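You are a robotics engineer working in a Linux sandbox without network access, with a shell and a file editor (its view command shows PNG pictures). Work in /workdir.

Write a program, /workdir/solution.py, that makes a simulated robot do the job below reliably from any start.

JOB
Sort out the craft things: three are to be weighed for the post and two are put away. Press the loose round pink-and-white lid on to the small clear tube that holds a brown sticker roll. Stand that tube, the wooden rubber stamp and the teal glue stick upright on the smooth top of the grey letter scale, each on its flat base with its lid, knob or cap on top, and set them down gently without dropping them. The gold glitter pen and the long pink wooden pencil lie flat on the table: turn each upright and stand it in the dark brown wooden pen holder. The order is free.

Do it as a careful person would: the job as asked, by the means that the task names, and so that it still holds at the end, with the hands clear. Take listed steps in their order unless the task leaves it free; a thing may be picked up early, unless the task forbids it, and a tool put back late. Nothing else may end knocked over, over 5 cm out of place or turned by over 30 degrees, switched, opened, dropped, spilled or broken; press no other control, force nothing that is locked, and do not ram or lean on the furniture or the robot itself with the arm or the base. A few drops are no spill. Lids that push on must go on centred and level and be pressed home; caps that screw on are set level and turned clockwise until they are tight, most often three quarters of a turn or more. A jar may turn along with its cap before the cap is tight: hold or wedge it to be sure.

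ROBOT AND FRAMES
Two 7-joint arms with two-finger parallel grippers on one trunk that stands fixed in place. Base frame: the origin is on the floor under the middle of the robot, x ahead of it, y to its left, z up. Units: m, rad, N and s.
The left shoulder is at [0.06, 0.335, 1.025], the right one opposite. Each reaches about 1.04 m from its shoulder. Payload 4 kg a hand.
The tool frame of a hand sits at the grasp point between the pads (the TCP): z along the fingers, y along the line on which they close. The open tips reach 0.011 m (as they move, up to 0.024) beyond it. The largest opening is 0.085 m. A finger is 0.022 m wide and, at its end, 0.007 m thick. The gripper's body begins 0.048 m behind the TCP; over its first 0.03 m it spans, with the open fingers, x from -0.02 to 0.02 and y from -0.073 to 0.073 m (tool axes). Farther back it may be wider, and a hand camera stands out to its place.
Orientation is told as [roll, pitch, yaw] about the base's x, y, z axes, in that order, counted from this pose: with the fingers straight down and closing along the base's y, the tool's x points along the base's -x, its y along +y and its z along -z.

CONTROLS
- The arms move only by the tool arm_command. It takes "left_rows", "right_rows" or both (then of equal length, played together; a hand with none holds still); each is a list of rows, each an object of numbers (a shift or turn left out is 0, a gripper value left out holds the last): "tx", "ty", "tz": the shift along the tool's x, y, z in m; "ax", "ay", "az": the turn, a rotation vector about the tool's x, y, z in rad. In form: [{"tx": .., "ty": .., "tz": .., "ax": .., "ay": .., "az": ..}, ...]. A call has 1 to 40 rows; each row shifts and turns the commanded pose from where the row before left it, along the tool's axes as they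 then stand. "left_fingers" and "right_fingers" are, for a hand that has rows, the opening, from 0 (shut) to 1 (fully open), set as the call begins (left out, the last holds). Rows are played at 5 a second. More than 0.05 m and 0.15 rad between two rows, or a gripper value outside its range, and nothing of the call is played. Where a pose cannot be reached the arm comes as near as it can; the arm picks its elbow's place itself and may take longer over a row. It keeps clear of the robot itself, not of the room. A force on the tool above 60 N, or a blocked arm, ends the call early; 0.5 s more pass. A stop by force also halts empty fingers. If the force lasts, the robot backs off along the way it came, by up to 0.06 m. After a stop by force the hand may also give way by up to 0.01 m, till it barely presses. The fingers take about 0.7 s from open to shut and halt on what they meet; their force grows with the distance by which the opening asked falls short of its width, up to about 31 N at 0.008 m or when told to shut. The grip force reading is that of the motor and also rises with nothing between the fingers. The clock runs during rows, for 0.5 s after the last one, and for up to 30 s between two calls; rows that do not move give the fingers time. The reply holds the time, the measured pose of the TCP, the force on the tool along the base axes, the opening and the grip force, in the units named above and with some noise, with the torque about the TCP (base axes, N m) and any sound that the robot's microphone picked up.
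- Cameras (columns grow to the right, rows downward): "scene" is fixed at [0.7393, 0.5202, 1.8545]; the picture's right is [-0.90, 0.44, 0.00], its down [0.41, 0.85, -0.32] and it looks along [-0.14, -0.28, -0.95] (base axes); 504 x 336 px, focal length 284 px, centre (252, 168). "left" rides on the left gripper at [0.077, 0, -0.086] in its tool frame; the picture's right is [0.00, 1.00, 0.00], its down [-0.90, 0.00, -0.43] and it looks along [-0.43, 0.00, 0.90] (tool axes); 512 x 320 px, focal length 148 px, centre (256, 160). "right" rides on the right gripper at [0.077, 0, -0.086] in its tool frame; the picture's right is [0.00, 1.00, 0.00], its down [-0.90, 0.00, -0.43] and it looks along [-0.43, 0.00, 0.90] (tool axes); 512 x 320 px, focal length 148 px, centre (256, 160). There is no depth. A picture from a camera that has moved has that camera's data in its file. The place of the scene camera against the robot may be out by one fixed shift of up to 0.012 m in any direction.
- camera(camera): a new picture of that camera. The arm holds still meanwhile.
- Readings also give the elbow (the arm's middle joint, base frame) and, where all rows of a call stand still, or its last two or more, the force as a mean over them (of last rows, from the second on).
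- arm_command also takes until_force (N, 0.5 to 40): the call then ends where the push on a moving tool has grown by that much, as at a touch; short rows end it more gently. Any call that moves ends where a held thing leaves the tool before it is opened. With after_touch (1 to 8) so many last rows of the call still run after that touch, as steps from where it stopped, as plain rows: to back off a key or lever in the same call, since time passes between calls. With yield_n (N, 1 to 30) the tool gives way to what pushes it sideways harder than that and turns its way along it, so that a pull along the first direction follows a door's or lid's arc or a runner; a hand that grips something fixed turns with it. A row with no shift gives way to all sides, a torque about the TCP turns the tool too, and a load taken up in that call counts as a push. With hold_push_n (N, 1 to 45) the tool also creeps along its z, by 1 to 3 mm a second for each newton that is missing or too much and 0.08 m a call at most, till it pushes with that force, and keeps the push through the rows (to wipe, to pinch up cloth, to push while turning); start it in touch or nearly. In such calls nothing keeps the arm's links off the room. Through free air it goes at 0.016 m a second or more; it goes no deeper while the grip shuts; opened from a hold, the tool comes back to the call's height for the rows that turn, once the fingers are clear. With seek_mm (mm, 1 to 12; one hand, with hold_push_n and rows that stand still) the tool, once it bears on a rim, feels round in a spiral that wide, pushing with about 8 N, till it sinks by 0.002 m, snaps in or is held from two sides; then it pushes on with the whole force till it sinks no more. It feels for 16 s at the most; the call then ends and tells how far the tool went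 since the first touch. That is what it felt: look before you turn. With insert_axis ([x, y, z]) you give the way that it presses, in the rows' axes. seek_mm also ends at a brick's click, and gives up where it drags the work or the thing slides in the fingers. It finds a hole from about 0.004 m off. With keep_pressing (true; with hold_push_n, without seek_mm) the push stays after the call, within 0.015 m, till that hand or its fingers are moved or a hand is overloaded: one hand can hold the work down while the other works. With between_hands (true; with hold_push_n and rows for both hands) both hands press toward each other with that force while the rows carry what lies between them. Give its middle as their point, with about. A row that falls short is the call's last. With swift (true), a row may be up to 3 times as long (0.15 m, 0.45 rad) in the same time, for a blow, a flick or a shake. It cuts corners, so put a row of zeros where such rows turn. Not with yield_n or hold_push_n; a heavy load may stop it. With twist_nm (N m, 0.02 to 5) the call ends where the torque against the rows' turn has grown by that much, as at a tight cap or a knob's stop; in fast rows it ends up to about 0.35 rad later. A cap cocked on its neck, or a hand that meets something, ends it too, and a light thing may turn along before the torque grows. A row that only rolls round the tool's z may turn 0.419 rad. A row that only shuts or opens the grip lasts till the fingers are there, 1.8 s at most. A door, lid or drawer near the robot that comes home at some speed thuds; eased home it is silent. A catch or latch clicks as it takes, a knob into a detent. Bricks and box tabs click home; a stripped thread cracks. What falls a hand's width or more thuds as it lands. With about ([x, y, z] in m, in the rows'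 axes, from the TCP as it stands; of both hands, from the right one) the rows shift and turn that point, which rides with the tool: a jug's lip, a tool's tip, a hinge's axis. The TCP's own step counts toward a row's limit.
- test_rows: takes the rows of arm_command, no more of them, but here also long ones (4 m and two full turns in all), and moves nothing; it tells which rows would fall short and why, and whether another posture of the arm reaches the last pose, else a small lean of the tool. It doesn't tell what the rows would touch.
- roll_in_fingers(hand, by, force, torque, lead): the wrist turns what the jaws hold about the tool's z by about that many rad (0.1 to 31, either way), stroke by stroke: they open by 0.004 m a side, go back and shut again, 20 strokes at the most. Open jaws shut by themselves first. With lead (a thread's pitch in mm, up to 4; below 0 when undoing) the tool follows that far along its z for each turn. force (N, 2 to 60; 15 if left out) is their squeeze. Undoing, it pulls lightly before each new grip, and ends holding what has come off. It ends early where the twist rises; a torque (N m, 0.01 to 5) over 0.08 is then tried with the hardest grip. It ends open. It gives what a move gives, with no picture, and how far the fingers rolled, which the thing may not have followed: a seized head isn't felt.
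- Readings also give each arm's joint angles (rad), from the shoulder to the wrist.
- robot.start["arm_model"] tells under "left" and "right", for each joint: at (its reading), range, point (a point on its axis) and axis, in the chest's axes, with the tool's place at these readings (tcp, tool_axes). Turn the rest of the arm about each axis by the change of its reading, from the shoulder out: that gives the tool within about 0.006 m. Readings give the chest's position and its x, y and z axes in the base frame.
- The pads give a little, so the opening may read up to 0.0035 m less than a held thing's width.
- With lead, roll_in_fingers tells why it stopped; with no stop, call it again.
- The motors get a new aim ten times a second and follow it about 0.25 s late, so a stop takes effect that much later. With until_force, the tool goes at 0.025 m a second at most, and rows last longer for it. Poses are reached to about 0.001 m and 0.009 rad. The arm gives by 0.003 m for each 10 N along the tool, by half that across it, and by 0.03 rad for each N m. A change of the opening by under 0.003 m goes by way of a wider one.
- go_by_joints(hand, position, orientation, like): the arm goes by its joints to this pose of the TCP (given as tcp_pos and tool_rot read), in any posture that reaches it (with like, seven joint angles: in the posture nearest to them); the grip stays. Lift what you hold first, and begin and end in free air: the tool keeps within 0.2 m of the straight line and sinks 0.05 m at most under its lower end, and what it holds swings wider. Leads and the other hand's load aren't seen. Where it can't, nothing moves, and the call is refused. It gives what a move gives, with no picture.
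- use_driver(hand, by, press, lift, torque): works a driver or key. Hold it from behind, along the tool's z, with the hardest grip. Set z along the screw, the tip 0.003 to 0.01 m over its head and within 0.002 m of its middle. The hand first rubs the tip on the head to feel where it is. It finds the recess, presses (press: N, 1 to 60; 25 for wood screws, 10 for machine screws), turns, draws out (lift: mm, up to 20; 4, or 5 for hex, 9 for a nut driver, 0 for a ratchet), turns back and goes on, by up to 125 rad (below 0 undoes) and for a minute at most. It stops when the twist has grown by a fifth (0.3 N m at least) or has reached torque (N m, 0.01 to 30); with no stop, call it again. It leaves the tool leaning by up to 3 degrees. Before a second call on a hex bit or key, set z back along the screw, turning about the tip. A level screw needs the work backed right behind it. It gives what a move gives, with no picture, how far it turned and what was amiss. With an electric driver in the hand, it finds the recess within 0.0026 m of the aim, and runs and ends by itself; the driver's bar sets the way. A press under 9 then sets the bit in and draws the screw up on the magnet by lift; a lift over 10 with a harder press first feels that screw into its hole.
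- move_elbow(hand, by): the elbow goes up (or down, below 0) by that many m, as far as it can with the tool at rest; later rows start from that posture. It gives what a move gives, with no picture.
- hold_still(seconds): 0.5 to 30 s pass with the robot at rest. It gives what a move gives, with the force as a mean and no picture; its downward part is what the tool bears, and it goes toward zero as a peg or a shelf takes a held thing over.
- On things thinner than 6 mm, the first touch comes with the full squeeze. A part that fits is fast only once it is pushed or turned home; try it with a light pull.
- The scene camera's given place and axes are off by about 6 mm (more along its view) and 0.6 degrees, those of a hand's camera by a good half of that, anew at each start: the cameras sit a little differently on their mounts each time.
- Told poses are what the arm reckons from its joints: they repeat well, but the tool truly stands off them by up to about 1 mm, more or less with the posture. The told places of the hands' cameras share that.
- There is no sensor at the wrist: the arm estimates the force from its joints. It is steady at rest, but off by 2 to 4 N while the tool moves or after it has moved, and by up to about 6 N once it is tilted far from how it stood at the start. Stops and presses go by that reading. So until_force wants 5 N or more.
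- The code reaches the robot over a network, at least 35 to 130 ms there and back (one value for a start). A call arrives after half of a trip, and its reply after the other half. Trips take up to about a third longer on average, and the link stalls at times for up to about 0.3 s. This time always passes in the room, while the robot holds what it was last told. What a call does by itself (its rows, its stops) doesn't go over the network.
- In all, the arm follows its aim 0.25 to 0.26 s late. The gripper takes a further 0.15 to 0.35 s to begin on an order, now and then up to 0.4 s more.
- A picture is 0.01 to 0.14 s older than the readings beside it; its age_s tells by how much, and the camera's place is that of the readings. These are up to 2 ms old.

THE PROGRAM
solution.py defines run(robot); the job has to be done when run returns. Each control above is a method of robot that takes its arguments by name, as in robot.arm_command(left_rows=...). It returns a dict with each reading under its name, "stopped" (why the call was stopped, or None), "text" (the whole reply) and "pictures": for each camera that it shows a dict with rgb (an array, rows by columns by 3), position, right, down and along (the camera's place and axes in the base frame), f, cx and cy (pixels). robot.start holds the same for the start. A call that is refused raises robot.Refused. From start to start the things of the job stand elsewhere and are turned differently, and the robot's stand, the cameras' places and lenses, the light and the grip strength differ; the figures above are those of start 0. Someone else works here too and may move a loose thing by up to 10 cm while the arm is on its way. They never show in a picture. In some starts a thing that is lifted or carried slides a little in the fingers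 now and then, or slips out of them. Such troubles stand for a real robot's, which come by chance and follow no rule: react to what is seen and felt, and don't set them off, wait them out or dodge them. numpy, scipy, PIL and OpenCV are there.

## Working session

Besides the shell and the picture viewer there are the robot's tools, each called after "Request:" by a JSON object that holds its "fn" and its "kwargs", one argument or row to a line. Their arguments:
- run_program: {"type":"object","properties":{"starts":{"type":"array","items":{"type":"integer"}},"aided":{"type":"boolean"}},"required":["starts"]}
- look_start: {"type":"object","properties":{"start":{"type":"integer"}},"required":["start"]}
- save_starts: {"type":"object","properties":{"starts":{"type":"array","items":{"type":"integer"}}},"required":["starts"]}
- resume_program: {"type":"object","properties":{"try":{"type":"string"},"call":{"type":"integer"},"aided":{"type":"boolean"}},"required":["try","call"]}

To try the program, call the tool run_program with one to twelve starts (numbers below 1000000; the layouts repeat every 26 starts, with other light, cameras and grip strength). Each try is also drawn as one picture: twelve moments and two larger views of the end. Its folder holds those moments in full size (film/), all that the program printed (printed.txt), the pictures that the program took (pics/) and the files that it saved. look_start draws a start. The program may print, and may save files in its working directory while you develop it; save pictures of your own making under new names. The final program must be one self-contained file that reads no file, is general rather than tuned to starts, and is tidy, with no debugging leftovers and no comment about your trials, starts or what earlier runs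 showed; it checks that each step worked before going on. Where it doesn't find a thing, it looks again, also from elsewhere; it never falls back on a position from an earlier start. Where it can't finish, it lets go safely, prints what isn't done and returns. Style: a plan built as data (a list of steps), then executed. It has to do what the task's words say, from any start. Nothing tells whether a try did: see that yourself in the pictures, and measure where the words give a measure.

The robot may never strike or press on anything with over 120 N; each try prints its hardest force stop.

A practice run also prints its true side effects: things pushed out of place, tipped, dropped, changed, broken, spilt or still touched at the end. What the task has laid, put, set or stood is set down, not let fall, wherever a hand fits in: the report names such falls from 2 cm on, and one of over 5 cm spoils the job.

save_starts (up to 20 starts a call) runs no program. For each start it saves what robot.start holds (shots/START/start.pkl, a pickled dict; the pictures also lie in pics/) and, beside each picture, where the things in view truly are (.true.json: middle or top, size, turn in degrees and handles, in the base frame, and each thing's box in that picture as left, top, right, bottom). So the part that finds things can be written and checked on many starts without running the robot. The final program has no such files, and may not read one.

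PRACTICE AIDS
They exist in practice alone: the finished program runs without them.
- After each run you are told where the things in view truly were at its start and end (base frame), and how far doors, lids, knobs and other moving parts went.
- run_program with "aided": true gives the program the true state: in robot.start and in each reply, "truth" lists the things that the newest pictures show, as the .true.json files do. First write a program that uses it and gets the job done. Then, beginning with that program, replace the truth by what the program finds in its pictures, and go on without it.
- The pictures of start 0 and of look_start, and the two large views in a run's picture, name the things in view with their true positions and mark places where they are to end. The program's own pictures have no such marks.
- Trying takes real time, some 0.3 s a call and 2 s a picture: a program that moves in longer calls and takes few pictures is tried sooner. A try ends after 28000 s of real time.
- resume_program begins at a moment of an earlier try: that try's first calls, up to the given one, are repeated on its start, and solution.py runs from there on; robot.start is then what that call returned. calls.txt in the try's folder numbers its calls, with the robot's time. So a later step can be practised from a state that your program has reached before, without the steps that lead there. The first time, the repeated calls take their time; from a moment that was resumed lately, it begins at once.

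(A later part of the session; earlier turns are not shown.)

```bash
cd /workdir/dev; cat p_head* p_motion.py p_things.py 2>/dev/null | head -500
```

```text
"""Sorts out the craft things: two go into the pen holder, three on to the letter scale."""

from collections import namedtuple
from contextlib import suppress
from dataclasses import dataclass, replace
from itertools import product

import cv2
import numpy as np
from scipy.spatial.transform import Rotation

# ---------------------------------------------------------------- geometry

UP = np.array([0.0, 0.0, 1.0])
TOLD_ZERO = np.diag([-1.0, 1.0, -1.0])      # the tool's axes at roll = pitch = yaw = 0
CAMERA_AHEAD = np.diag([1.0, -1.0, -1.0])   # fingers down, camera on the far side
CAMERA_AT = np.array([0.077, 0.0, -0.086])
CAMERA_LEAN = 0.445                         # at this lean a hand camera looks straight down
FULL_GAP = 0.085
PLAIN_JOINTS = [-0.55, 0.15, 0.0, 1.75, 0.0, 1.2, 0.0]      # elbow up, forearm and wrist not rolled


class Setback(Exception):
    """A step did not work out; it may be tried anew."""


class Lost(Setback):
    """A step lacks a thing that it needs."""


def turn(vector):
    return Rotation.from_rotvec(vector).as_matrix()


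def bearing(angle):
    return np.array([np.cos(angle), np.sin(angle), 0.0])


def heading_of(vector):
    return float(np.arctan2(vector[1], vector[0]))


def wrap(angle):
    return (angle + np.pi) % (2 * np.pi) - np.pi


def square_to(yaw, heading):
    """The heading nearest to the given one that is along or across the yaw."""
    return heading + wrap(4 * (yaw - heading)) / 4


def at_height(point, z):
    return np.array([point[0], point[1], z])


def attitude(heading, lean=0.0, roll=0.0):
    """Tool axes: camera toward the heading, fingers leaning that way, then rolled about it."""
    return turn(heading * UP) @ turn([roll, 0, 0]) @ turn([0, -lean, 0]) @ CAMERA_AHEAD


def swing_and_yaw(axes):
    """Splits tool axes into a swing away from straight down and a yaw about the vertical."""
    normal = np.cross(-UP, axes[:, 2])
    size = np.linalg.norm(normal)
    swing = normal / max(size, 1e-9) * np.arctan2(size, -axes[2, 2])
    return swing, heading_of(turn(-swing) @ axes[:, 0])


def tip_reach(gap):
    """How far the finger tips stand beyond the TCP at this opening."""
    return 0.011 + 0.93 * (np.sqrt(0.0572 ** 2 - (gap / 2 - 0.0049) ** 2) - 0.0431)


def tip_depth(axes, gap):
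    """How far the lowest corner of the finger tips lies under the TCP."""
    return -axes[2, 2] * tip_reach(gap) + 0.011 * abs(axes[2, 0]) + (gap / 2 + 0.007) * abs(axes[2, 1])


def hand_balls(gap):
    """The hand and wrist as balls (x, y, z, radius) in the tool frame."""
    tip, half = tip_reach(gap), gap / 2
    balls = []
    for side in (-1, 1):
        for x in (-0.007, 0.007):
            balls += [(x, side * (half + 0.004), tip - back, 0.004) for back in (0.004, 0.012, 0.02)]
        balls += [(0, side * (half + 0.006), tip - 0.034, 0.012),
                  (0, side * (half + 0.014), tip - 0.052, 0.016),
                  (0, side * (half / 2 + 0.032), -0.058, 0.02),
                  (0, side * 0.046, -0.08, 0.021),
                  (0.08, side * 0.012, -0.098, 0.027)]
    balls += [(0, 0, -0.068, 0.02)]
    balls += [(0, 0, z, 0.047) for z in (-0.11, -0.15, -0.19, -0.23, -0.27, -0.31)]
    return np.array(balls)


def clearance(poses, balls, things):
    """The least distance between balls that ride on the tool and the given things."""
    points = np.concatenate([place + balls[:, :3] @ axes.T for place, axes in poses])
    radii = np.tile(balls[:, 3], len(poses))
    return min([1.0] + [float(np.min(thing.distance(points) - radii)) for thing in things])


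# ---------------------------------------------------------------- arms

class Arm:
    """One arm: its readings, its reach and its moves in the base frame."""

    def __init__(self, robot, side):
        self.robot, self.side, self.reading = robot, side, robot.start
        self.camera_shift = np.zeros(3)         # how far its camera sits off the told place, in its own axes
        self.heard = ""
        model = robot.start["arm_model"][side]
        points = np.array(model["point"]) + robot.start["chest position"]
        self.shoulder = points[1]
        self.stretch = np.linalg.norm(points[3] - points[1]) + np.linalg.norm(points[5] - points[3])
        self.hand_length = np.linalg.norm(np.subtract(model["tcp"], model["point"][5]))
        self.parking = np.array([0.36, np.copysign(0.52, self.shoulder[1]), 1.02])
        self.sense = np.dot(model["axis"][6], model["tool_axes"][2])     # of the last joint about the tool's z
        self.yaw = self.outward(self.place) - self.sense * self.joints[6]
        self.yaw += wrap(swing_and_yaw(self.axes)[1] - self.yaw)

    @property
    def place(self):
        return np.array(self.reading[self.side + "_tcp_pos"])

    @property
    def axes(self):
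        return Rotation.from_euler("xyz", self.reading[self.side + "_tool_rot"]).as_matrix() @ TOLD_ZERO

    @property
    def pose(self):
        return self.place, self.axes

    @property
    def gap(self):
        return self.reading[self.side + "_finger_gap"]

    @property
    def joints(self):
        return self.reading[self.side + "_joint angles"]

    @property
    def contorted(self):
        """Whether the wrist has flipped or rolled so far that it may run into the ends of its joints."""
        return abs(self.joints[4]) > 1.4 or self.joints[5] < -0.4 or abs(self.joints[6]) > 3.03

    def look(self):
        return View(self.robot.camera(camera=self.side)["pictures"][self.side], self.camera_shift, self.gap)

    def outward(self, point):
        return heading_of(np.asarray(point)[:2] - self.shoulder[:2])

    def spare_reach(self, place, axes):
        """How far the wrist is from the ends of its range, in m."""
        span = np.linalg.norm(place - self.hand_length * axes[:, 2] - self.shoulder)
        return min(self.stretch - 0.015 - span, span - 0.27)

    def within_reach(self, place, axes):
        """The place, shifted toward or away from the shoulder if the arm needs that."""
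        arm = place - self.hand_length * axes[:, 2] - self.shoulder
        span = np.clip(np.linalg.norm(arm), 0.26, self.stretch - 0.01)
        level = np.sqrt(max(span ** 2 - arm[2] ** 2, 0.01))
        return place + (level - np.linalg.norm(arm[:2])) * bearing(heading_of(arm))

    def twist(self, place, axes):
        """How far the hand is turned from the middle of the wrist's range."""
        return wrap(swing_and_yaw(axes)[1] - self.outward(place))

    def path(self, goals, step=0.04, swivel=0.14):
        """Poses in short steps through the goals, turning the way that the wrist allows."""
        place, axes = self.pose
        swing, yaw = swing_and_yaw(axes)
        yaw = self.yaw + wrap(yaw - self.yaw)
        poses = []
        for to_place, to_axes in goals:
            to_swing, to_yaw = swing_and_yaw(to_axes)
            to_yaw = yaw + wrap(to_yaw - yaw)
            if abs(to_yaw - self.outward(to_place)) > np.pi + 0.25:
                to_yaw = self.outward(to_place) + self.twist(to_place, to_axes)
            angle = np.linalg.norm(to_swing - swing) + abs(to_yaw - yaw)
            count = int(max(np.linalg.norm(to_place - place) / step, angle / swivel)) + 1
            for share in np.arange(1, count + 1) / count:
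                axes = turn(swing + share * (to_swing - swing)) @ attitude(yaw + share * (to_yaw - yaw))
                poses.append((self.within_reach(place + share * (to_place - place), axes), axes))
            place, swing, yaw = to_place, to_swing, to_yaw
        return poses

    def play(self, rows, gap=None, **options):
        if gap is not None:
            options[self.side + "_fingers"] = float(np.clip(gap / FULL_GAP, 0, 1))
        self.reading = self.robot.arm_command(**{self.side + "_rows": rows}, **options)
        self.heard += " ".join(line for line in self.reading["text"].splitlines() if line.startswith("heard"))
        return self.reading["stopped"]

    def follow(self, poses, gap=None, **options):
        """Plays the poses as rows; tells why the arm stopped early, if it did."""
        for first in range(0, len(poses), 40):
            place, axes = self.pose
            rows, yaw = [], self.yaw
            for to_place, to_axes in poses[first:first + 40]:
                step = np.r_[axes.T @ (to_place - place), Rotation.from_matrix(axes.T @ to_axes).as_rotvec()]
                step[:3] *= min(1, 0.049 / max(np.linalg.norm(step[:3]), 1e-9))
                step[3:] *= min(1, 0.149 / max(np.linalg.norm(step[3:]), 1e-9))
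                rows.append(dict(zip(("tx", "ty", "tz", "ax", "ay", "az"), map(float, step))))
                place, axes = place + axes @ step[:3], axes @ turn(step[3:])
                yaw += wrap(swing_and_yaw(axes)[1] - yaw)
            stopped = self.play(rows, gap, **options)
            middle = (self.yaw + yaw) / 2 if stopped else yaw
            self.yaw = middle + wrap(swing_and_yaw(self.axes)[1] - middle)
            if stopped:
                return stopped
        return None

    def move(self, *goals, step=0.04, gap=None, within=0.003):
        """Goes through the goals, and takes out what error is left at the last."""
        stopped = self.follow(self.path(goals, step), gap)
        for _ in range(2):
            if not stopped and np.linalg.norm(self.place - goals[-1][0]) > within:
                stopped = self.follow(self.path(goals[-1:], step))
        off = Rotation.from_matrix(self.axes.T @ goals[-1][1]).magnitude()
        if stopped or np.linalg.norm(self.place - goals[-1][0]) > 0.006 or off > 0.04:
            raise Setback(f"the {self.side} arm fell short ({stopped})")

    def touch(self, place, axes, force=6.0, step=0.003):
        """Creeps toward the place; tells whether something was met on the way."""
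        return bool(self.follow(self.path([(place, axes)], step), until_force=force))

    def rise(self, height):
        """Goes straight up as far as it can, to this height at most."""
        self.follow(self.path([(at_height(self.place, height), self.axes)], 0.025))

    def straighten(self):
        """Takes the plain posture: levels the hand high up, lifts the elbow and goes by the joints to park."""
        if abs(self.joints[6]) > 2.9:
            self.play([{"az": float(-0.1 * np.sign(self.sense * self.joints[6]))}] * 2)
        self.rise(1.0)
        self.follow(self.path([(at_height(self.place, 1.14), attitude(self.outward(self.place), 1.3))]))
        heading = self.outward(self.parking)
        angles = Rotation.from_matrix(attitude(heading) @ TOLD_ZERO).as_euler("xyz")
        with suppress(self.robot.Refused):
            self.reading = self.robot.move_elbow(hand=self.side, by=0.3)
        with suppress(self.robot.Refused):
            self.reading = self.robot.go_by_joints(hand=self.side, position=self.parking.tolist(),
                                                   orientation=angles.tolist(), like=PLAIN_JOINTS)
            self.yaw = heading

    def grip(self, gap):
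        self.play([{}] * 5, gap)
        return self.gap
# ---------------------------------------------------------------- things

TABLE = 0.75
SCALE_TOP = TABLE + 0.018
HOLDER_RIM, HOLDER_FLOOR = TABLE + 0.079, TABLE + 0.003
TUBE_HEIGHT, LID_HEIGHT = 0.052, 0.007
PAN_AHEAD = 0.018                           # of the scale's middle, away from the display
RODS = {"glitter pen": (0.147, 0.0107), "pencil": (0.194, 0.007)}      # length, thickness

LOOSE = ("pencil", "glitter pen", "lid", "tube", "stamp", "glue stick")

# Upright things: the width and the height over their foot at which they are gripped.
GRIPS = {"lid": (0.034, 0.0035), "closed tube": (0.033, 0.024), "stamp": (0.028, 0.06), "glue stick": (0.024, 0.066)}

# Room that a thing takes, as blocks: middle (x, y), half sizes (x, y), rounding, height.
BLOCKS = {
    "table": [(0, 0, 2, 2, 0, 0)],
    "scale": [(0, 0, 0.1, 0.075, 0.01, 0.018)],
    "holder": [(0, 0, 0.019, 0.039, 0, 0.079)],
    "tube": [(0, 0, 0, 0, 0.017, 0.052)],
    "closed tube": [(0, 0, 0, 0, 0.017, 0.059)],
    "lid": [(0, 0, 0, 0, 0.017, 0.007)],
    "stamp": [(0, 0, 0.031, 0.015, 0, 0.022), (0, 0, 0, 0, 0.015, 0.078)],
    "glue stick": [(0, 0, 0, 0, 0.0125, 0.097)],
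    "glitter pen": [(0, 0, 0.068, 0, 0.006, 0.012)],
    "pencil": [(0, 0, 0.094, 0, 0.004, 0.008)],
}


@dataclass
class Thing:
    """Where a thing is: the middle of its foot, and the heading of its own x axis."""
    name: str
    place: np.ndarray
    yaw: float = 0.0
    blocks: list = None

    def point(self, x, y, z=0.0):
        return self.place + turn(self.yaw * UP) @ [x, y, z]

    def distance(self, points):
        local = (points - self.place) @ turn(self.yaw * UP)
        least = np.full(len(points), np.inf)
        for x, y, half_x, half_y, rounding, height in self.blocks or BLOCKS[self.name]:
            aside = np.linalg.norm(np.maximum(np.abs(local[:, :2] - [x, y]) - [half_x, half_y], 0), axis=1)
            least = np.minimum(least, np.hypot(np.maximum(aside - rounding, 0), np.maximum(local[:, 2] - height, 0)))
        return least

    def balls(self):
        """Balls (x, y, z, radius) in the base frame that fill the thing."""
        balls = []
        for x, y, half_x, half_y, rounding, height in self.blocks or BLOCKS[self.name]:
            radius = half_y + rounding
            length = max(half_x - half_y, 0)
            for along in np.linspace(-length, length, int(length / 0.008) + 1):
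                for z in np.linspace(min(radius, height / 2), max(height - radius, height / 2), int(height / 0.02) + 1):
                    balls.append([*self.point(x + along, y, z), radius])
        return np.array(balls)
```

```bash
cd /workdir/dev; cat p_job.py
```

```text
# ---------------------------------------------------------------- the job

SAFE_HEIGHT = 0.90          # a TCP this high passes over all that stands on the table or the scale
LIFT = 0.034                # upright things are carried this far over the table
DESK = np.array([0.68, 0.05, TABLE])        # the middle of what the arms reach of the table
LOW_VIEW, VIEW, HIGH_VIEW = 0.94, 1.01, 1.09   # heights of a hand's camera
TRIES = 4


class Job:
    """What is known of the things, and the skills that the plan is made of."""

    def __init__(self, robot):
        self.robot = robot
        self.arms = {side: Arm(robot, side) for side in ("left", "right")}
        self.things = {}
        self.load = None        # balls in the tool frame that fill what is being carried
        self.taken_from = None  # the arm that carries it, its name, the pose and the gap of the grip
        self.half = None        # the half of the holder that was free
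        self.filled = {}        # for each stowed rod, how much stuck out of the holder before it
        self.weighed = set()
        self.toured = False

    # ------------------------------------------------------------ getting about

    def others(self, *names):
        return [thing for name, thing in self.things.items() if name not in names]

    def body(self, gap):
        return hand_balls(gap) if self.load is None else np.vstack([hand_balls(gap), self.load])

    def take_arm(self, side):
        """The arm of this side, with the other one out of its way."""
        self.park(self.arms["left" if side == "right" else "right"])
        return self.arms[side]

    def arm_for(self, point):
        return self.take_arm("left" if point[1] > 0.05 else "right")

    def park(self, arm):
        if np.linalg.norm((arm.place - arm.parking)[:2]) > 0.02:
            self.travel(arm, (arm.parking, attitude(arm.outward(arm.parking))))

    def travel(self, arm, goal, *skip, floor=SAFE_HEIGHT, gap=None, step=0.04, via=()):
        """Goes to the goal by the lowest way that keeps clear of the things."""
        body, things = self.body(max(arm.gap, gap or 0)), self.others(*skip) + [Thing("table", DESK)]
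        wanted = min(0.015, clearance([arm.pose], body, things), clearance([goal], body, things)) - 0.002
        routes = []
        for height in np.arange(floor, 1.12, 0.02):
            stops = [(at_height(place, max(place[2], height)), axes) for place, axes in (arm.pose, *via, goal)]
            route = stops[int(arm.place[2] > height - 0.003):] + [goal] * int(goal[0][2] < height)
            routes.append((clearance(arm.path(route, 0.015, 0.1), body, things), route))
            if routes[-1][0] >= wanted:
                break
        arm.move(*max(routes, key=lambda item: item[0])[1], step=step, gap=gap)

    def best_pose(self, arm, choices, body, *skip, rise=0.03):
        """Of (cost, place, axes) choices, the cheapest pose that is in reach and has room."""
        things, rated = self.others(*skip), []
        for cost, place, axes in choices:
            if min(arm.spare_reach(place, axes), arm.spare_reach(place + rise * UP, axes)) >= 0:
                room = clearance([(place + z * UP, axes) for z in (0, 0.015, 0.035, 0.07)], body, things)
                if room > -0.002:
                    rated.append((cost + 150 * max(0.012 - room, 0) + 20 * (room < 0.003), place, axes))
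        if not rated:
            raise Setback(f"the {arm.side} arm has no room or reach for it")
        return min(rated, key=lambda item: item[0])[1:]

    # ------------------------------------------------------------ looking

    def overview(self):
        for arm in self.arms.values():
            self.park(arm)
        return View(self.robot.camera(camera="scene")["pictures"]["scene"])

    def look_down(self, arm, point, heading, lowest=VIEW):
        """A view from straight over the point, from as low as there is room."""
        choices = []
        for height, offset in product(np.arange(lowest, 1.2, 0.02), (0, -0.4, 0.4)):
            axes = attitude(heading + offset, CAMERA_LEAN)
            place = arm.within_reach(at_height(point, height) - axes @ CAMERA_AT, axes)
            place -= 0.006 * bearing(arm.outward(place))
            choices.append((10 * height + abs(offset), place, axes))
        self.travel(arm, self.best_pose(arm, choices, hand_balls(FULL_GAP), rise=0), gap=FULL_GAP)
        return arm.look()

    def leads(self, name, height):
        """Places and heights from which to look for a thing: where it was, where the scene camera has it, all over."""
        if name in self.things:
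            yield self.things[name].place, height
            yield self.things[name].place, HIGH_VIEW
        for score, thing in matches(self.overview(), name, DESK, 0.8)[:3]:
            if score > 0.2:
                yield thing.place, VIEW
        for y, x in product(np.arange(-0.55, 0.7, 0.18), (0.58, 0.76)):
            yield np.array([x, y, TABLE]), HIGH_VIEW

    def locate(self, name, side=None, lowest=VIEW):
        """Finds a thing with a hand's camera straight over it; gives the arm, the thing and the view."""
        others = self.others(name, *(("pens in holder", *self.filled) if name == "holder" else ()))
        yaw = self.things[name].yaw if name in self.things else 0.0
        for least in (0.6, 0.45):
            for near, height in self.leads(name, lowest):
                for agreement in (0.03, 0.012):     # what is found afresh has to show at the same place twice
                    arm = self.take_arm(side) if side else self.arm_for(near)
                    view = self.look_down(arm, near, square_to(yaw, arm.outward(near)), height)
                    found = best_match(view, name, near, 0.14, least, others=others)
                    if found is None:
                        break
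                    if np.linalg.norm(found.place - near) < agreement and height < HIGH_VIEW:
                        self.things[name] = found
                        return arm, found, view
                    near, yaw, height = found.place, found.yaw, VIEW
        self.things.pop(name, None)
        raise Lost(f"the {name} is nowhere to be seen")

    def locate_holder(self):
        """Finds the holder, and its free half by that being dark; gives it, and how much sticks out of that half."""
        _, holder, view = self.locate("holder")
        self.half = self.half or min((1, -1), key=lambda half: brightness_in(view, holder, half))
        self.things["pens in holder"] = replace(holder, blocks=[(0.019, -0.018 * self.half, 0.014, 0.018, 0.004, 0.155)])
        return holder, area_over_wall(view, holder, self.half)

    def calibrate(self, side):
        """Finds how a hand's camera sits on its mount, by viewing the scale from three sides."""
        arm, scale, _ = self.locate("scale", side)
        effects, places = [], []
        for swivel in (-1.3, 0.0, 1.3):
            view = self.look_down(arm, scale.place, arm.outward(scale.place) + swivel)
            found = best_match(view, "scale", scale.place, 0.025, 0.6)
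            if found is None:
                raise Setback("the scale is out of sight")
            effects.append(np.c_[np.eye(2), -view.axes[:2, :2].T])
            places.append(found.place[:2])
        fit, misfit, *_ = np.linalg.lstsq(np.vstack(effects), np.concatenate(places), rcond=None)
        if misfit[0] > 0.004 ** 2:
            raise Setback("the views of the scale disagree")
        arm.camera_shift = arm.camera_shift + [*fit[2:], 0]

    def calibrated(self, side):
        return self.arms[side].camera_shift.any()

    def sketch(self):
        """Finds the things roughly in the scene camera's picture, so as to keep clear of them."""
        view = self.overview()
        for name in LOOSE + ("scale", "holder"):
            found = best_match(view, name, DESK, 0.8, 0.3, others=self.others(name))
            if found is not None:
                self.things[name] = found

    def sketched(self):
        return bool(self.things)

    def survey(self):
        """Finds each thing exactly, going along the table."""
        self.locate_holder()
        for name in sorted(LOOSE, key=lambda name: self.things[name].place[1] if name in self.things else 1):
            with suppress(Lost):
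                self.locate(name)
        self.toured = True

    def surveyed(self):
        return self.toured

    # ------------------------------------------------------------ picking up

    def upright_grips(self, arm, thing):
        width, height = GRIPS[thing.name]
        flat = height < 0.01
        for offset, lean in product(np.linspace(-1.5, 1.5, 11), (0.1, 0.2, 0.3, 0.45) if flat else (0.3, 0.45, 0.65)):
            axes = attitude(arm.outward(thing.place) + offset, lean)
            if flat:
                place = thing.place + (tip_depth(axes, width) + 0.001) * UP
                place[:2] -= 0.016 * axes[:2, 2]
            else:
                place = thing.point(0, 0, height) - 0.006 * axes[:, 2]
            yield 0.5 * abs(offset) + 3 * abs(lean - (0.1 if flat else 0.45)), place, axes

    def rod_grips(self, arm, thing):
        """Grips near the end that is to be on top, with the camera toward it; for the pen that is best its button."""
        length, width = RODS[thing.name]
        insets = (0.036, 0.046) if thing.name == "glitter pen" else (0.027,)
        for end, lean, roll, inset in product((0, np.pi), np.linspace(-0.1, 0.4, 6), np.linspace(-0.5, 0.5, 21), insets):
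            axes = attitude(thing.yaw + end, -lean, roll)
            point = thing.place + (length / 2 - inset) * bearing(thing.yaw + end) + width / 2 * UP
            height = thing.place[2] + tip_depth(axes, width) + 0.0005 - 0.006 * abs(roll)   # so that both fingers bear
            place = point + axes[:, 2] * (height - point[2]) / axes[2, 2]
            cost = 0.3 * abs(arm.twist(place, axes)) + 5 * abs(lean - 0.09) + 4 * abs(roll) + 25 * roll ** 2 + 20 * inset
            yield cost + 5 * (thing.name == "glitter pen" and end == 0), place, axes

    def pick(self, name):
        """Grips a thing, having checked from close by that it is still there; gives the arm and the thing."""
        width = RODS[name][1] if name in RODS else GRIPS[name][0]
        grips = self.rod_grips if name in RODS else self.upright_grips
        opening, rise = width + 0.022, 0.03 if name in RODS or name == "lid" else 0.06
        arm, thing, _ = self.locate(name, lowest=LOW_VIEW if name == "glitter pen" else VIEW)
        place, axes = self.best_pose(arm, grips(arm, thing), hand_balls(opening), name)
        self.travel(arm, (arm.within_reach(place + rise * UP, axes), axes), gap=opening)
        close = best_match(arm.look(), name, thing.place, 0.012, 0.12, [thing.yaw])
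        if close is None or np.linalg.norm((close.place - thing.place) @ axes * [0.22, 1, 0]) > 0.007:
            raise Setback(f"the {name} is no longer under the hand")
        slant = 0.011 * abs(axes[2, 1])         # the lower finger of a rolled hand rises by this as it shuts
        arm.move((place + rise / 2 * UP, axes), (place + (0.003 + slant) * UP, axes), step=0.015, within=0.0015)
        if slant > 0.001:
            arm.grip(width + 0.008)
        arm.touch(place, axes, force=8, step=0.001)
        gap = arm.grip(0)
        felt = min(RODS, key=lambda rod: abs(RODS[rod][1] - gap)) if name in RODS else name
        if abs(gap - width) > 0.005 or felt != name:
            arm.grip(opening)
            if abs(gap - width) <= 0.005:       # it is the other rod
                self.things[felt] = replace(self.things.pop(name), name=felt)
            raise Setback(f"the fingers did not close on the {name}")
        balls = thing.balls()
        self.load = np.c_[(balls[:, :3] - arm.place) @ arm.axes, balls[:, 3]]
        self.taken_from = arm, name, arm.pose, arm.gap
        return arm, thing

    def check_grip(self):
        arm, name, _, gap = self.taken_from
        if arm.gap < gap - 0.004:
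            self.load = None
            raise Setback(f"the {name} slipped out of the fingers")

    def let_go(self, arm, by):
        arm.grip(arm.gap + by)
        self.load = None

    def recover(self):
        """Straightens the arms, sets down what is still held where it was taken from, and lifts the hands clear."""
        for arm in self.arms.values():
            if arm.contorted:
                arm.straighten()
        if self.load is not None:
            arm, name, (place, axes), _ = self.taken_from
            self.travel(arm, (place + 0.025 * UP, axes), name, floor=place[2] + LIFT, step=0.025)
            arm.touch(place, axes, force=5)
            self.let_go(arm, 0.02)
        for arm in self.arms.values():
            if arm.place[2] < SAFE_HEIGHT - 0.02:
                arm.rise(SAFE_HEIGHT)

    # ------------------------------------------------------------ skills

    def stow(self, name, slot):
        """Turns a pen or pencil upright and stands it in the holder, beside the pens that lean in it."""
        holder, area = self.locate_holder()
        arm, rod = self.pick(name)
        length, width = RODS[name]
        place, axes = arm.pose
        down = bearing(rod.yaw) * -np.sign(bearing(rod.yaw) @ axes[:, 0])
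        tip = (rod.place + width / 2 * UP + length / 2 * down - place) @ axes * [1, 0, 1]
        pitch = np.arcsin(down @ axes[:, 2])
        arm.move((arm.within_reach(place + 0.03 * UP, axes), axes), step=0.01)
        self.check_grip()

        tilt = turn(turn(holder.yaw * UP) @ [-0.05 * self.half, 0.17, 0])       # toward the free far corner
        way = tilt @ -UP
        mouth = holder.point(0.003, slot * self.half, HOLDER_RIM - TABLE)
        foot = mouth + way * (HOLDER_FLOOR - HOLDER_RIM) / way[2]
        choices = []
        for offset in np.linspace(-0.9, 0.9, 13):   # coming in over the free half keeps the fingers off the other pens
            axes = tilt @ attitude(holder.yaw + offset, np.pi / 2 - pitch)
            choices.append((abs(offset + 0.6 * self.half), foot - axes @ tip, axes))
        place, axes = self.best_pose(arm, choices, hand_balls(width + 0.01), name, rise=0.15)
        entry = holder.point(0, (0.007 + slot / 2) * self.half, HOLDER_RIM - TABLE)     # well away from the walls
        above = entry - 0.085 * way - axes @ tip
        ahead = bearing(heading_of(axes[:, 2]))
        turning = arm.place + np.clip(0.62 - arm.place[0], 0, 0.1) * bearing(0)
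        via = [(at_height(turning, SAFE_HEIGHT), attitude(arm.outward(turning), -pitch)),
               (at_height(above - 0.04 * ahead, above[2]), attitude(arm.outward(above), 1.4 - pitch))]
        self.travel(arm, (above, axes), name, via=via, step=0.03)
        self.check_grip()
        arm.move((above + 0.065 * way, axes), step=0.015, within=0.001)
        arm.touch(place - 0.003 * way, axes, step=0.003)    # just short of the floor, so that a pen does not click
        self.check_grip()
        if (place - arm.place) @ way > 0.025:
            arm.move((above, axes), step=0.01)
            raise Setback(f"the {name} did not go into the holder")
        self.let_go(arm, 0.01)
        self.filled[name] = area if self.filled else 0.0
        self.things[name] = replace(holder, blocks=[(length / 7, length / 4 * self.half, length / 9, length / 5, 0.005, length)])
        arm.move((arm.place - 0.06 * ahead + 0.012 * UP, axes), step=0.015)
        arm.straighten()

    def stowed(self, name, _):
        if name in self.filled and self.locate_holder()[1] < self.filled[name] + 8e-5:
            del self.filled[name], self.things[name]
        return name in self.filled

    def close_tube(self):
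        """Presses the lid on to the tube till it snaps home."""
        _, tube, _ = self.locate("tube")
        arm, lid = self.pick("lid")
        place, axes = arm.pose
        held = (lid.place - place) @ axes * [1, 0, 1]
        arm.move((place + 0.02 * UP, axes), step=0.01)
        self.check_grip()
        seat = tube.point(0, 0, TUBE_HEIGHT) - axes @ held
        self.travel(arm, (seat + 0.02 * UP, axes), "lid", floor=seat[2] + 0.02, step=0.03)
        self.check_grip()
        arm.move((seat + 0.005 * UP, axes), step=0.01, within=0.0006)
        arm.heard = ""
        arm.touch(seat - 0.012 * UP, axes, force=18, step=0.001)
        if "snap" not in arm.heard:
            arm.move((seat + 0.02 * UP, axes), step=0.01)
            raise Setback("the lid did not snap on")
        self.let_go(arm, 0.02)
        del self.things["lid"], self.things["tube"]
        self.things["closed tube"] = replace(tube, name="closed tube")
        arm.move((arm.place + 0.03 * UP, axes))

    def tube_closed(self):
        return "closed tube" in self.things

    def weigh(self, name, spot):
        """Stands an upright thing on the scale's pan."""
        if name == "closed tube" and not self.tube_closed():
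            raise Lost("the tube has no lid on")
        _, scale, _ = self.locate("scale")
        arm, thing = self.pick(name)
        place, axes = arm.pose
        held = (thing.place - place) @ axes * [1, 0, 1]
        arm.move((place + LIFT * UP, axes), step=0.01)
        self.check_grip()
        foot = scale.point(PAN_AHEAD + spot[0], spot[1], SCALE_TOP - TABLE)
        choices = []
        for offset in np.linspace(-1.2, 1.2, 9):
            turned = turn((arm.outward(foot) + offset - swing_and_yaw(axes)[1]) * UP) @ axes
            choices.append((abs(offset), foot - turned @ held, turned))
        goal, turned = self.best_pose(arm, choices, self.body(arm.gap + 0.02), name, "scale")
        self.travel(arm, (at_height(goal, place[2] + LIFT), turned), name, "scale", floor=place[2] + LIFT, step=0.025)
        self.check_grip()
        arm.touch(goal - 0.008 * UP, turned, force=5, step=0.0015)
        self.check_grip()
        self.let_go(arm, 0.02)
        self.things[name] = replace(thing, place=foot, yaw=thing.yaw + heading_of((turned @ axes.T)[:, 0]))
        self.weighed.add(name)
        arm.move((arm.place + 0.06 * UP, turned), step=0.015)

    def on_scale(self, name, _):
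        if name in self.weighed:
            thing = self.things[name]
            arm = self.arm_for(thing.place)
            if not top_shows(self.look_down(arm, thing.place, arm.outward(thing.place)), thing):
                self.weighed.remove(name)
        return name in self.weighed

    # ------------------------------------------------------------ working through the plan

    def achieve(self, step):
        """Works at a step till its check holds; tells whether it does."""
        for tries_left in range(TRIES, -1, -1):
            try:
                self.recover()
                if step.check(self, *step.arguments):
                    return True
                if tries_left:
                    step.skill(self, *step.arguments)
            except (Setback, self.robot.Refused) as setback:
                print(f"{step.words}: {setback}")
                if isinstance(setback, Lost):
                    break
        return False

    def withdraw(self):
        with suppress(Setback, self.robot.Refused):
            self.recover()
        for arm in self.arms.values():
            with suppress(Setback, self.robot.Refused):
                self.park(arm)


Step = namedtuple("Step", "words skill check arguments")

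PREPARE = [
    Step("get an overview", Job.sketch, Job.sketched, ()),
    Step("calibrate the left camera", Job.calibrate, Job.calibrated, ("left",)),
    Step("calibrate the right camera", Job.calibrate, Job.calibrated, ("right",)),
    Step("find the things", Job.survey, Job.surveyed, ()),
]

# A spot is on the pan from its middle, a rod's slot is along the holder from its middle.
PLAN = [
    Step("press the lid on to the tube", Job.close_tube, Job.tube_closed, ()),
    Step("stand the tube on the scale", Job.weigh, Job.on_scale, ("closed tube", (0.0, -0.042))),
    Step("stand the glitter pen in the holder", Job.stow, Job.stowed, ("glitter pen", 0.027)),
    Step("stand the pencil in the holder", Job.stow, Job.stowed, ("pencil", 0.014)),
    Step("stand the stamp on the scale", Job.weigh, Job.on_scale, ("stamp", (0.028, 0.022))),
    Step("stand the glue stick on the scale", Job.weigh, Job.on_scale, ("glue stick", (-0.038, 0.03))),
]


def run(robot):
    job = Job(robot)
    for step in PREPARE:
        job.achieve(step)
    for _ in range(2):          # the second pass checks that everything still holds
        undone = [step.words for step in PLAN if not job.achieve(step)]
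    job.withdraw()
    print("Not done: " + "; ".join(undone) if undone else "The job is done.")
```

```bash
cd /workdir/dev; cat p_vision.py; cat p_log.py; cat p_exp.py
```

```text
# ---------------------------------------------------------------- pictures

# Mixes of the red, green and blue channels.
BRIGHT, RED, WARM, COPPER = (1 / 3, 1 / 3, 1 / 3), (1.0, 0.0, 0.0), (1.0, 0.0, -1.0), (0.7, -1.0, 0.3)
TEAL, WOOD, BROWN = (-1.0, 0.6, 0.4), (1.4, 0.0, -0.6), (2.0, -0.7, -0.7)
MOUNT = np.array([[0.0, 1.0, 0.0], [-np.cos(CAMERA_LEAN), 0.0, -np.sin(CAMERA_LEAN)],
                  [-np.sin(CAMERA_LEAN), 0.0, np.cos(CAMERA_LEAN)]])    # a hand camera's axes on the tool


def grid(xs, ys, z):
    x, y = np.meshgrid(xs, ys, indexing="ij")
    return np.c_[x.ravel(), y.ravel(), np.full(x.size, z)]


def mean_seen(values, least=0.5):
    """The mean over the last axis of what is in view; zero where too little is."""
    seen = np.isfinite(values)
    return np.where(seen, values, 0).sum(-1) / np.maximum(seen.sum(-1), 1) * (seen.mean(-1) >= least)


def between(value, low, high, soft):
    """One within the bounds, falling to zero at this distance outside them."""
    return np.clip(1 + np.minimum(value - low, high - value) / soft, 0, 1)


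class View:
    """A picture that is read at points of the room. Colours are logarithms, the table's being zero."""

    def __init__(self, picture, shift=(0, 0, 0), gap=None):
        self.axes = np.array([picture[key] for key in ("right", "down", "along")], float)
        self.origin = np.array(picture["position"]) + np.array(shift) @ self.axes
        self.focal, self.centre = picture["f"], np.array([picture["cx"], picture["cy"]]) - 0.5
        lens = np.array([[self.focal, 0, self.centre[0]], [0, self.focal, self.centre[1]], [0, 0, 1]])
        self.projection = lens @ self.axes @ np.c_[np.eye(3), -self.origin]
        self.colour = np.log(np.asarray(picture["rgb"], np.float32) + 10)
        if gap is not None:
            self.hide_hand(gap, np.array(shift))
        spots = self.read(grid(np.arange(0.56, 0.79, 0.008), np.arange(-0.55, 0.7, 0.008), TABLE))
        spots = spots[np.isfinite(spots[:, 0])]
        if len(spots) > 20:
            darker = spots[np.argsort(spots.sum(1))][len(spots) // 6:len(spots) * 3 // 5]
            self.colour -= np.median(darker - darker.mean(1, keepdims=True), axis=0) + darker.mean()

    def hide_hand(self, gap, shift):
        tip, half = tip_reach(gap), gap / 2
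        parts = [[(x, y, z) for x in (-0.03, 0.032) for y in (-0.04, 0.04) for z in (-0.062, -0.08)]]
        for side in (-1, 1):
            parts.append([(x, side * (half + y), tip - back) for x in (-0.012, 0.012)
                          for y, back in ((-0.001, -0.001), (0.009, -0.001), (-0.001, 0.04), (0.018, 0.04))])
            parts.append([(x, side * y, z) for x in (-0.02, 0.02) for y, z in (
                (half + 0.003, tip - 0.036), (half + 0.034, tip - 0.04), (0.066, -0.07), (0.006, -0.076))])
        mask = np.zeros(self.colour.shape[:2], np.uint8)
        for part in parts:
            local = (np.array(part) - CAMERA_AT) @ MOUNT.T - shift
            corners = self.centre + self.focal * local[:, :2] / np.maximum(local[:, 2:], 0.01)
            cv2.fillConvexPoly(mask, cv2.convexHull(np.round(corners).astype(np.int32)), 1)
        self.colour[cv2.dilate(mask, np.ones((3, 3))) > 0] = np.nan

    def pixel_size(self, point):
        return abs((point - self.origin) @ self.axes[2]) / self.focal

    def read(self, points, mix=None):
        """The colour at the points, or a mix of its channels; NaN where they are out of view."""
        count = points.size // 3
        padded = np.zeros((count // 1024 + 1, 1024, 3), np.float32)
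        padded.reshape(-1, 3)[:count] = points.reshape(-1, 3)
        pixels = cv2.perspectiveTransform(padded, self.projection)
        values = cv2.remap(self.colour, pixels, None, cv2.INTER_LINEAR, borderValue=(np.nan,) * 3)
        values = values.reshape(-1, 3)[:count]
        return values.reshape(points.shape) if mix is None else (values @ np.float32(mix)).reshape(points.shape[:-1])

    def edges(self, points, normals, mix, reach):
        """How far along each normal the mix falls most steeply, and how steeply."""
        steps = np.linspace(-reach, reach, 25)
        width = 0.7 * self.pixel_size(points.mean(0))
        line = points[:, None] + steps[:, None] * normals[:, None]
        inner, outer = (np.exp(self.read(line + way * width * normals[:, None], mix)) for way in (-1, 1))
        fall = np.nan_to_num(inner - outer)
        strength = fall.max(1)
        near = np.abs(steps - steps[fall.argmax(1)][:, None]) <= 2 * width
        weight = np.maximum(fall - 0.5 * strength[:, None], 0) * near + 1e-9
        return weight @ steps / weight.sum(1), strength * np.isfinite(inner - outer).all(1)


# ---------------------------------------------------------------- what things look like

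def circle(radius, z, count=16, sign=1):
    """An outline: rows of a point and its outward normal."""
    normals = np.array([bearing(angle) for angle in np.arange(count) * 2 * np.pi / count])
    return np.c_[radius * normals + z * UP, sign * normals]


def disc(radius, z):
    return np.r_[circle(0.4 * radius, z, 4), circle(radius, z, 10)][:, :3]


def sides(half_x, half_y, z, counts, corner=0.0):
    """The outline of a rectangle, with so many points on its sides along x and along y."""
    rows = []
    for way in (-1, 1):
        rows += [(x, way * half_y, z, 0, way, 0) for x in np.linspace(corner - half_x, half_x - corner, counts[0])]
        rows += [(way * half_x, y, z, way, 0, 0) for y in np.linspace(corner - half_y, half_y - corner, counts[1])]
    return np.array(rows)


@dataclass
class Look:
    """A thing as seen from above: an outline within which a mix of colours is higher, and its tint."""
    outline: np.ndarray
    mix: tuple
    contrast: float
    inside: float           # how far within the outline its colour is read
    patch: np.ndarray       # points at which the tint is read
    tint: tuple             # bounds on brightness, red over green, green over blue
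    yaws: tuple = (0.0,)
    room: float = 0.04      # at this distance there is mostly bare table


def half_turn(count):
    return tuple(np.arange(count) * np.pi / count)


LOOKS = {
    "scale": Look(sides(0.11, 0.085, 0.018, (13, 11), 0.025), BRIGHT, 0.4, 0.008,
                  grid(np.linspace(-0.05, 0.09, 4), np.linspace(-0.06, 0.06, 4), 0.018),
                  ((0.4, 3), (-0.12, 0.08), (-0.1, 0.1)), tuple(np.linspace(-0.8, 0.8, 21)), 0.15),
    "holder": Look(sides(0.019, 0.039, 0.079, (6, 12), 0.004), BROWN, 0.2, 0.0015,
                   sides(0.0175, 0.0375, 0.079, (3, 7), 0.004)[:, :3],
                   ((-0.15, 0.5), (0.13, 0.45), (0.06, 0.3)), tuple(np.linspace(-0.8, 0.8, 13)), 0.07),
    "tube": Look(np.r_[circle(0.0138, 0.05, 20), circle(0.0082, 0.05, 8, -1)], BRIGHT, 0.35, 0.0028,
                 disc(0.011, 0.05), ((0.6, 3), (-0.1, 0.06), (-0.1, 0.08))),
    "lid": Look(circle(0.0158, 0.007, 24), RED, 0.6, 0.003, disc(0.011, 0.007), ((0.4, 3), (0.12, 0.4), (0.05, 0.26))),
    "closed tube": Look(circle(0.0158, 0.059, 24), RED, 0.4, 0.003, disc(0.011, 0.059), ((0.2, 3), (0.12, 0.4), (0.05, 0.26))),
    "stamp": Look(sides(0.031, 0.015, 0.02, (8, 4), 0.003), WOOD, 0.5, 0.004,
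                  np.r_[disc(0.008, 0.064), grid((-0.025, -0.02, 0.02, 0.025), (-0.008, 0.008), 0.02)],
                  ((0.3, 3), (0.1, 0.4), (0.22, 0.6)), half_turn(18), 0.055),
    "glue stick": Look(circle(0.012, 0.088), TEAL, 0.3, 0.004, disc(0.006, 0.09), ((-0.3, 3), (-1.5, -0.25), (-0.2, 0.2))),
    "glitter pen": Look(sides(0.055, 0.005, 0.006, (14, 0)), RED, 0.4, 0.004, grid(np.linspace(-0.05, 0.05, 14), [0], 0.008),
                        ((0.3, 3), (0.0, 0.33), (0.1, 0.5)), half_turn(60)),
    "pencil": Look(sides(0.088, 0.0036, 0.004, (20, 0)), RED, 0.4, 0.0036, grid(np.linspace(-0.07, 0.07, 14), [0], 0.006),
                   ((0.4, 3), (-0.15, 0.6), (-0.05, 0.3)), half_turn(90)),
}


def placed(places, yaw, points):
    """Points of a thing, for each of several places of it."""
    return places[:, None] + points @ turn(yaw * UP).T


def tint_of(view, look, places, yaw):
    red, green, blue = mean_seen(np.moveaxis(view.read(placed(places, yaw, look.patch)), -1, 0), 0.4)
    return (red + green + blue) / 3, red - green, green - blue


def tint_match(view, look, places, yaw):
    return np.prod([between(value, *bounds, soft) for value, bounds, soft
                    in zip(tint_of(view, look, places, yaw), look.tint, (0.4, 0.1, 0.12))], axis=0)


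def outline_match(view, look, places, yaw):
    """The share of the outline that shows at each of the places."""
    points, normals = look.outline[:, :3], look.outline[:, 3:]
    outside = max(0.003, 1.5 * view.pixel_size(places.mean(0)))
    step = (view.read(placed(places, yaw, points - look.inside * normals), look.mix)
            - view.read(placed(places, yaw, points + outside * normals), look.mix))
    return mean_seen(np.clip(step / look.contrast, -0.5, 1) + 0.02 * step, 0.4)


def is_table(colours):
    red, green, blue = np.moveaxis(colours, -1, 0)
    return (green < 0.6) & (np.abs(red - green) < 0.12) & (np.abs(green - blue) < 0.12)


def on_bare_table(view, look, places):
    around = view.read(placed(places, 0, circle(look.room, 0, 20)[:, :3]))
    return mean_seen(np.where(np.isfinite(around[..., 0]), is_table(around), np.nan), 0.25) > 0.25


def rough_matches(view, look, places, yaws, count=4):
    """The best separate matches among the places, as (place, yaw)."""
    scores, turned = np.zeros(len(places)), np.zeros(len(places))
    for yaw in yaws:
        match = tint_match(view, look, places, yaw)
        rows = np.flatnonzero(match > 0.3)
        if len(rows):
            match = outline_match(view, look, places[rows], yaw) * (0.5 + 0.5 * match[rows])
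            better = match > scores[rows]
            scores[rows[better]], turned[rows[better]] = match[better], yaw
    for _ in range(count):
        best = scores.argmax()
        if scores[best] > 0.25:
            yield places[best], turned[best]
        scores = scores * (np.linalg.norm(places - places[best], axis=1) > look.room)


def snap_to_edges(view, look, place, yaw):
    """Shifts and turns an outline till it lies on the edges in the picture."""
    pixel = view.pixel_size(place + look.outline[0, 2] * UP)
    for reach in (max(look.inside, 0.003, 1.5 * pixel), 1.5 * pixel, 1.2 * pixel):
        points, normals = (look.outline[:, k:k + 3] @ turn(yaw * UP).T for k in (0, 3))
        offsets, strength = view.edges(place + points, normals, look.mix, reach + 0.001)
        trust = np.minimum(strength / (np.percentile(strength, 60) + 1e-6), 1).clip(0)
        effect = np.c_[normals[:, :2], np.cross(points, normals)[:, 2] / look.room, np.ones(len(points))]
        change = np.zeros(4)
        for _ in range(5):
            weight = trust / (1 + ((offsets - effect @ change) / (0.6 * pixel)) ** 2)
            change = np.linalg.solve(effect.T * weight @ effect + 0.02 * np.eye(4), effect.T * weight @ offsets)
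        place, yaw = place + [*change[:2], 0], yaw + change[2] / look.room
    return place, yaw


def ridge(view, points, across):
    """How plainly a rod stands out at the points from what lies to both sides: 0 to 1, NaN if unclear."""
    middle = np.mean([view.read(points + share * across) for share in (-0.15, 0, 0.15)], axis=0)
    beside = view.read(np.stack([points - across, points + across]))
    step, bare = middle - beside, is_table(beside)
    shows = np.where(bare, np.maximum(step @ WARM / 0.25, step @ BRIGHT / 0.5), np.linalg.norm(step, axis=-1) / 0.5)
    shows = np.clip(shows.min(0), 0, 1)
    return np.where(bare.all(0) | (shows > 0.6), shows, np.nan)


def fit_rod(view, name, place, yaw):
    """Finds the ends of a rod along its line; gives how well its length fits, its place and yaw."""
    length, width = RODS[name]
    steps = np.arange(-0.2, 0.2, 0.001)
    line, across = place + width / 2 * UP + steps[:, None] * bearing(yaw), bearing(yaw + np.pi / 2)
    shows = ridge(view, line, (width / 2 + max(0.003, 1.5 * view.pixel_size(place))) * across)
    middles = steps[np.abs(steps) < 0.06]
    spans = {rod: np.abs(steps - middles[:, None]) < RODS[rod][0] / 2 for rod in RODS}
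    gain = spans[name] @ np.nan_to_num(shows - 0.35) - np.abs(middles)
    middle = middles[gain > gain.max() - 0.3].mean()
    support = {rod: np.max(spans[rod] @ (np.nan_to_num(shows) - 0.8)) for rod in RODS}

    def stretch(values, start, end):
        return np.array([mean_seen(values[(start < way * (steps - middle)) & (way * (steps - middle) < end)], 0.2)
                         for way in (-1, 1)])

    covered = mean_seen(shows[np.abs(steps - middle) < length / 2], 0.3)
    overrun = stretch(shows, length / 2 + 0.004, length / 2 + 0.02).min()
    place = place + middle * bearing(yaw)
    if name == "glitter pen":       # its x axis points away from the copper clip
        copper = np.mean([view.read(line + 0.002 * UP + y * across, COPPER) for y in np.linspace(-0.004, 0.004, 7)], axis=0)
        clip = stretch(copper, 0.026, 0.036) - stretch(copper, 0.01, 0.02)
        yaw += np.pi * (clip[1] > clip[0])
    likelier = max(RODS, key=support.get) == name
    return covered ** 2 * min(1.5 - overrun, 1) * (1 if likelier else 0.55), place, yaw


def matches(view, name, near, radius, yaws=None):
    """Places of a thing within the radius, on the level of near, as (score, thing), the best first."""
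    look = LOOKS[name]
    pitch = np.clip(view.pixel_size(near), 0.002, 0.003) * (2 if name == "scale" else 1)
    steps = np.arange(-radius, radius + pitch / 2, pitch)
    places = near + grid(steps, steps, 0)
    places = places[(np.linalg.norm(places - near, axis=1) <= radius) & (0.4 < places[:, 0]) & (places[:, 0] < 0.98)]
    if radius > 0.03 and len(places):
        if name != "holder":
            places = places[view.read(places + look.patch[0, 2] * UP, look.mix) > 0.1]
        places = places[on_bare_table(view, look, places)] if len(places) else places
    found = []
    for place, yaw in rough_matches(view, look, places, yaws or look.yaws) if len(places) else ():
        place, yaw = snap_to_edges(view, look, place, yaw)
        fit = 1.0
        if name in RODS:
            fit, place, yaw = fit_rod(view, name, place, yaw)
            place, yaw = snap_to_edges(view, look, place, yaw)
        if name == "holder":        # its mouth is darker than its rim
            mouth = min(brightness_in(view, Thing(name, place, yaw), half) for half in (1, -1))
            rim = min(tint_of(view, look, place[None], yaw)[0][0], 0.12)
            fit = np.clip(0.25 + 1.3 * (rim - mouth), 0.25, 1)
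        score = fit * outline_match(view, look, place[None], yaw) * tint_match(view, look, place[None], yaw)
        found.append((float(score[0]), Thing(name, place, yaw)))
    return sorted(found, key=lambda item: -item[0])


def best_match(view, name, near, radius, least, yaws=None, others=()):
    """The thing where it matches best, if it matches well enough where no other thing stands."""
    for score, thing in matches(view, name, near, radius, yaws):
        if score > least and all(other.distance(thing.place[None])[0] > 0.002 for other in others):
            return thing
    return None


def top_shows(view, thing):
    """Whether the colour of an upright thing's top shows where it should."""
    steps = np.arange(-0.008, 0.009, 0.002)
    return tint_match(view, LOOKS[thing.name], thing.place + grid(steps, steps, 0), thing.yaw).max() > 0.7


def brightness_in(view, holder, half):
    """How bright the mouth of the holder is in the half with this sign of y."""
    points = grid(np.linspace(-0.012, 0.012, 12), half * np.linspace(0.005, 0.032, 14), HOLDER_RIM - TABLE)
    return mean_seen(view.read(placed(holder.place[None], holder.yaw, points)[0], BRIGHT))


def area_over_wall(view, holder, half):
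    """How much sticks out of a half of the holder over its far wall, in square metres."""
    points = grid(np.arange(0.023, 0.05, 0.001), half * np.arange(0.012, 0.065, 0.001), HOLDER_RIM - TABLE)
    colours = view.read(placed(holder.place[None], holder.yaw, points)[0])
    return 1e-6 * np.sum(np.isfinite(colours[:, 0]) & ~is_table(colours))


# DEV LOGGING
import pickle, sys, time
NAMES={'sticker tube':'tube','sticker tube lid':'lid','rubber stamp':'stamp','glue stick':'glue stick','glitter pen':'glitter pen','pencil':'pencil','letter scale':'scale','pen holder':'holder','book charm pen':'charm'}
def true_things(r):
    t=r.get('truth') or []; t=t['things'] if isinstance(t,dict) else t
    return {NAMES[x['name']]:x for x in t if 'centre' in x and x['name'] in NAMES}
def tplace(n,x): return np.array([*x['centre'][:2],x['foot_top_z'][0]])-(0.005*bearing(np.radians(x['yaw'])) if n=='glitter pen' else 0)
class Proxy:
    def __init__(s,robot): s.r=robot; s.start=robot.start; s.Refused=robot.Refused; s.known=true_things(robot.start); s.n=0; s.t=0; s.last={}
    def __getattr__(s,k): return getattr(s.r,k)
    def arm_command(s,**k):
        r=s.r.arm_command(**k); s.t=r['time_s']; s.last=r
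        h=[l for l in r['text'].splitlines() if l.startswith('heard')]
        w=[l for l in r['text'].splitlines() if 'out of reach' in l]
        if w: log('SHORT',w[0][:150],stack())
        if h: log('HEARD',h,stack())
        if r['stopped'] and 'until_force' in k and 'pick' in stack()[0]: log('touched',stack())
        if r['stopped'] and 'until_force' not in k: log('STOPPED',r['stopped'],stack())
        return r
    def go_by_joints(s,**k):
        try: r=s.r.go_by_joints(**k)
        except s.Refused as e: log('NOJOINTS',k['hand'],e,JOB.arms[k['hand']].joints); raise
        s.t=r['time_s']; s.last=r
        if r['stopped']: log('STOPPED joints',r['stopped'])
        return r
    def camera(s,camera,tag=None):
        r=s.r.camera(camera=camera); t=true_things(r); st=stack()
        for n in t:
            if n in s.known and tag is None and n not in s.touched and np.linalg.norm(np.subtract(t[n]['centre'],s.known[n]['centre']))>0.006: log('MOVED',n,s.known[n]['centre'],t[n]['centre'],t[n]['tilt'],st)
        s.known.update(t); s.touched-=set(t) if tag is None else set()
        pickle.dump(dict(cam=camera,tag=tag or st[0],name=st[1],pic=r['pictures'][camera],reading={k:v for k,v in s.last.items() if k not in('pictures','text','truth')},truth=dict(s.known),seen=list(t),shift=JOB.arms[camera].camera_shift if camera!='scene' else None),open(f'shot{s.n:03d}.pkl','wb')); s.n+=1
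        return r
    touched=set()
def stack():
    f=sys._getframe(2); out=[]; name=None
    while f:
        if f.f_code.co_name in('locate','pick','stow','weigh','close_tube','calibrate','sketch','leads','on_scale','recover','let_go','touch','grip','park'):
            out.append(f.f_code.co_name); name=name or f.f_locals.get('name')
        f=f.f_back
    return '<'.join(out[:2]),name
def log(*a): print(f'{PROXY.t:6.1f} #{PROXY.n}',*a)
def wrapm(n,after=None,before=None):
    f=getattr(Job,n)
    def g(self,*a,**k):
        if before: before(self,*a)
        r=f(self,*a,**k)
        if after: after(self,r,*a)
        return r
    setattr(Job,n,g)
def _loc(j,r,name,*a):
    n='tube' if name=='closed tube' else name; x=PROXY.known.get(n)
    if x:
        e=(r[1].place-tplace(n,x))[:2]*1000; dy=np.degrees(wrap(r[1].yaw-np.radians(x['yaw']+(90 if n in('scale','holder') else 0))))
        if n!='glitter pen': dy=(dy+90)%180-90
        if n in('lid','tube','glue stick'): dy=0
        log('BADLOC' if (np.linalg.norm(e)>3.5 and r[0].camera_shift.any()) or abs(dy)>4 else 'loc',name,r[0].side,e.round(1),round(dy,1))
def _inhand(j,tag):
    arm,name,*_=j.taken_from; n='tube' if name=='closed tube' else name
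    PROXY.touched|={n,'lid'} if n=='tube' else {n}
    if not PROXY.known: return
    x=true_things(PROXY.camera(arm.side,tag)).get(n)
    if not x: return log('unseen',name,tag,arm.gap)
    v=((np.array(x['centre'])-arm.place)@arm.axes*1000).round(1)
    if tag=='gripped': j.v=v
    extra=('off tube',(np.subtract(x['centre'],PROXY.known['tube']['centre'])*1000).round()) if n=='lid' else ()
    log('SLID' if np.linalg.norm(v-j.v)>3.2 else 'held',name,tag,'gap',arm.gap,v,x['centre'],'tilt',x['tilt'],*extra)
wrapm('locate',_loc)
wrapm('pick',lambda j,r,*a:_inhand(j,'gripped'))
wrapm('check_grip',before=lambda j:_inhand(j,'check'))
wrapm('let_go',before=lambda j,*a:j.taken_from[1]=='lid' and _inhand(j,'pressed'))
wrapm('calibrate',lambda j,r,side:log('shift',side,(j.arms[side].camera_shift*1000).round(1)))
wrapm('sketch',lambda j,r:log('sketch',[n for n in LOOSE+('scale','holder') if n not in j.things or n in PROXY.known and np.linalg.norm(j.things[n].place-tplace(n,PROXY.known[n]))>0.035]))
PREPARE=[s._replace(skill=getattr(Job,s.skill.__name__)) for s in PREPARE]
_init=Job.__init__
def init(self,robot):
    global JOB; JOB=self; _init(self,robot)
Job.__init__=init
_ww=area_over_wall
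def area_over_wall(*a):
    r=_ww(*a); K=PROXY.known; h=np.array(K['holder']['centre']) if K else 0
    log('warm',round(r*1e6),[(n[:3],((K[n]['centre']-h)*1000).round().astype(int).tolist(),K[n]['tilt'],K[n]['yaw']) for n in ('glitter pen','pencil','charm') if n in K and K[n]['centre'][2]>0.79]); return r
_run=run
def run(robot):
    global PROXY
    sys.stdout=open('out.txt','w',buffering=1); PROXY=Proxy(robot); _run(PROXY)


def run(robot):
    job=Job(robot)
    for step in PREPARE[:2]: job.achieve(step)
    job.things={k:v for k,v in job.things.items() if k in('scale','holder','pencil')}
    for i in range(4):
        try:
            arm,rod=job.pick('pencil'); print(arm.place,arm.axes[2].round(2),arm.reading['left_wrist_force'])
            arm.move((arm.within_reach(arm.place+0.03*UP,arm.axes),arm.axes),step=0.01); job.check_grip()
        except Setback as e: print(e,job.arms['left'].place)
        job.recover()
```

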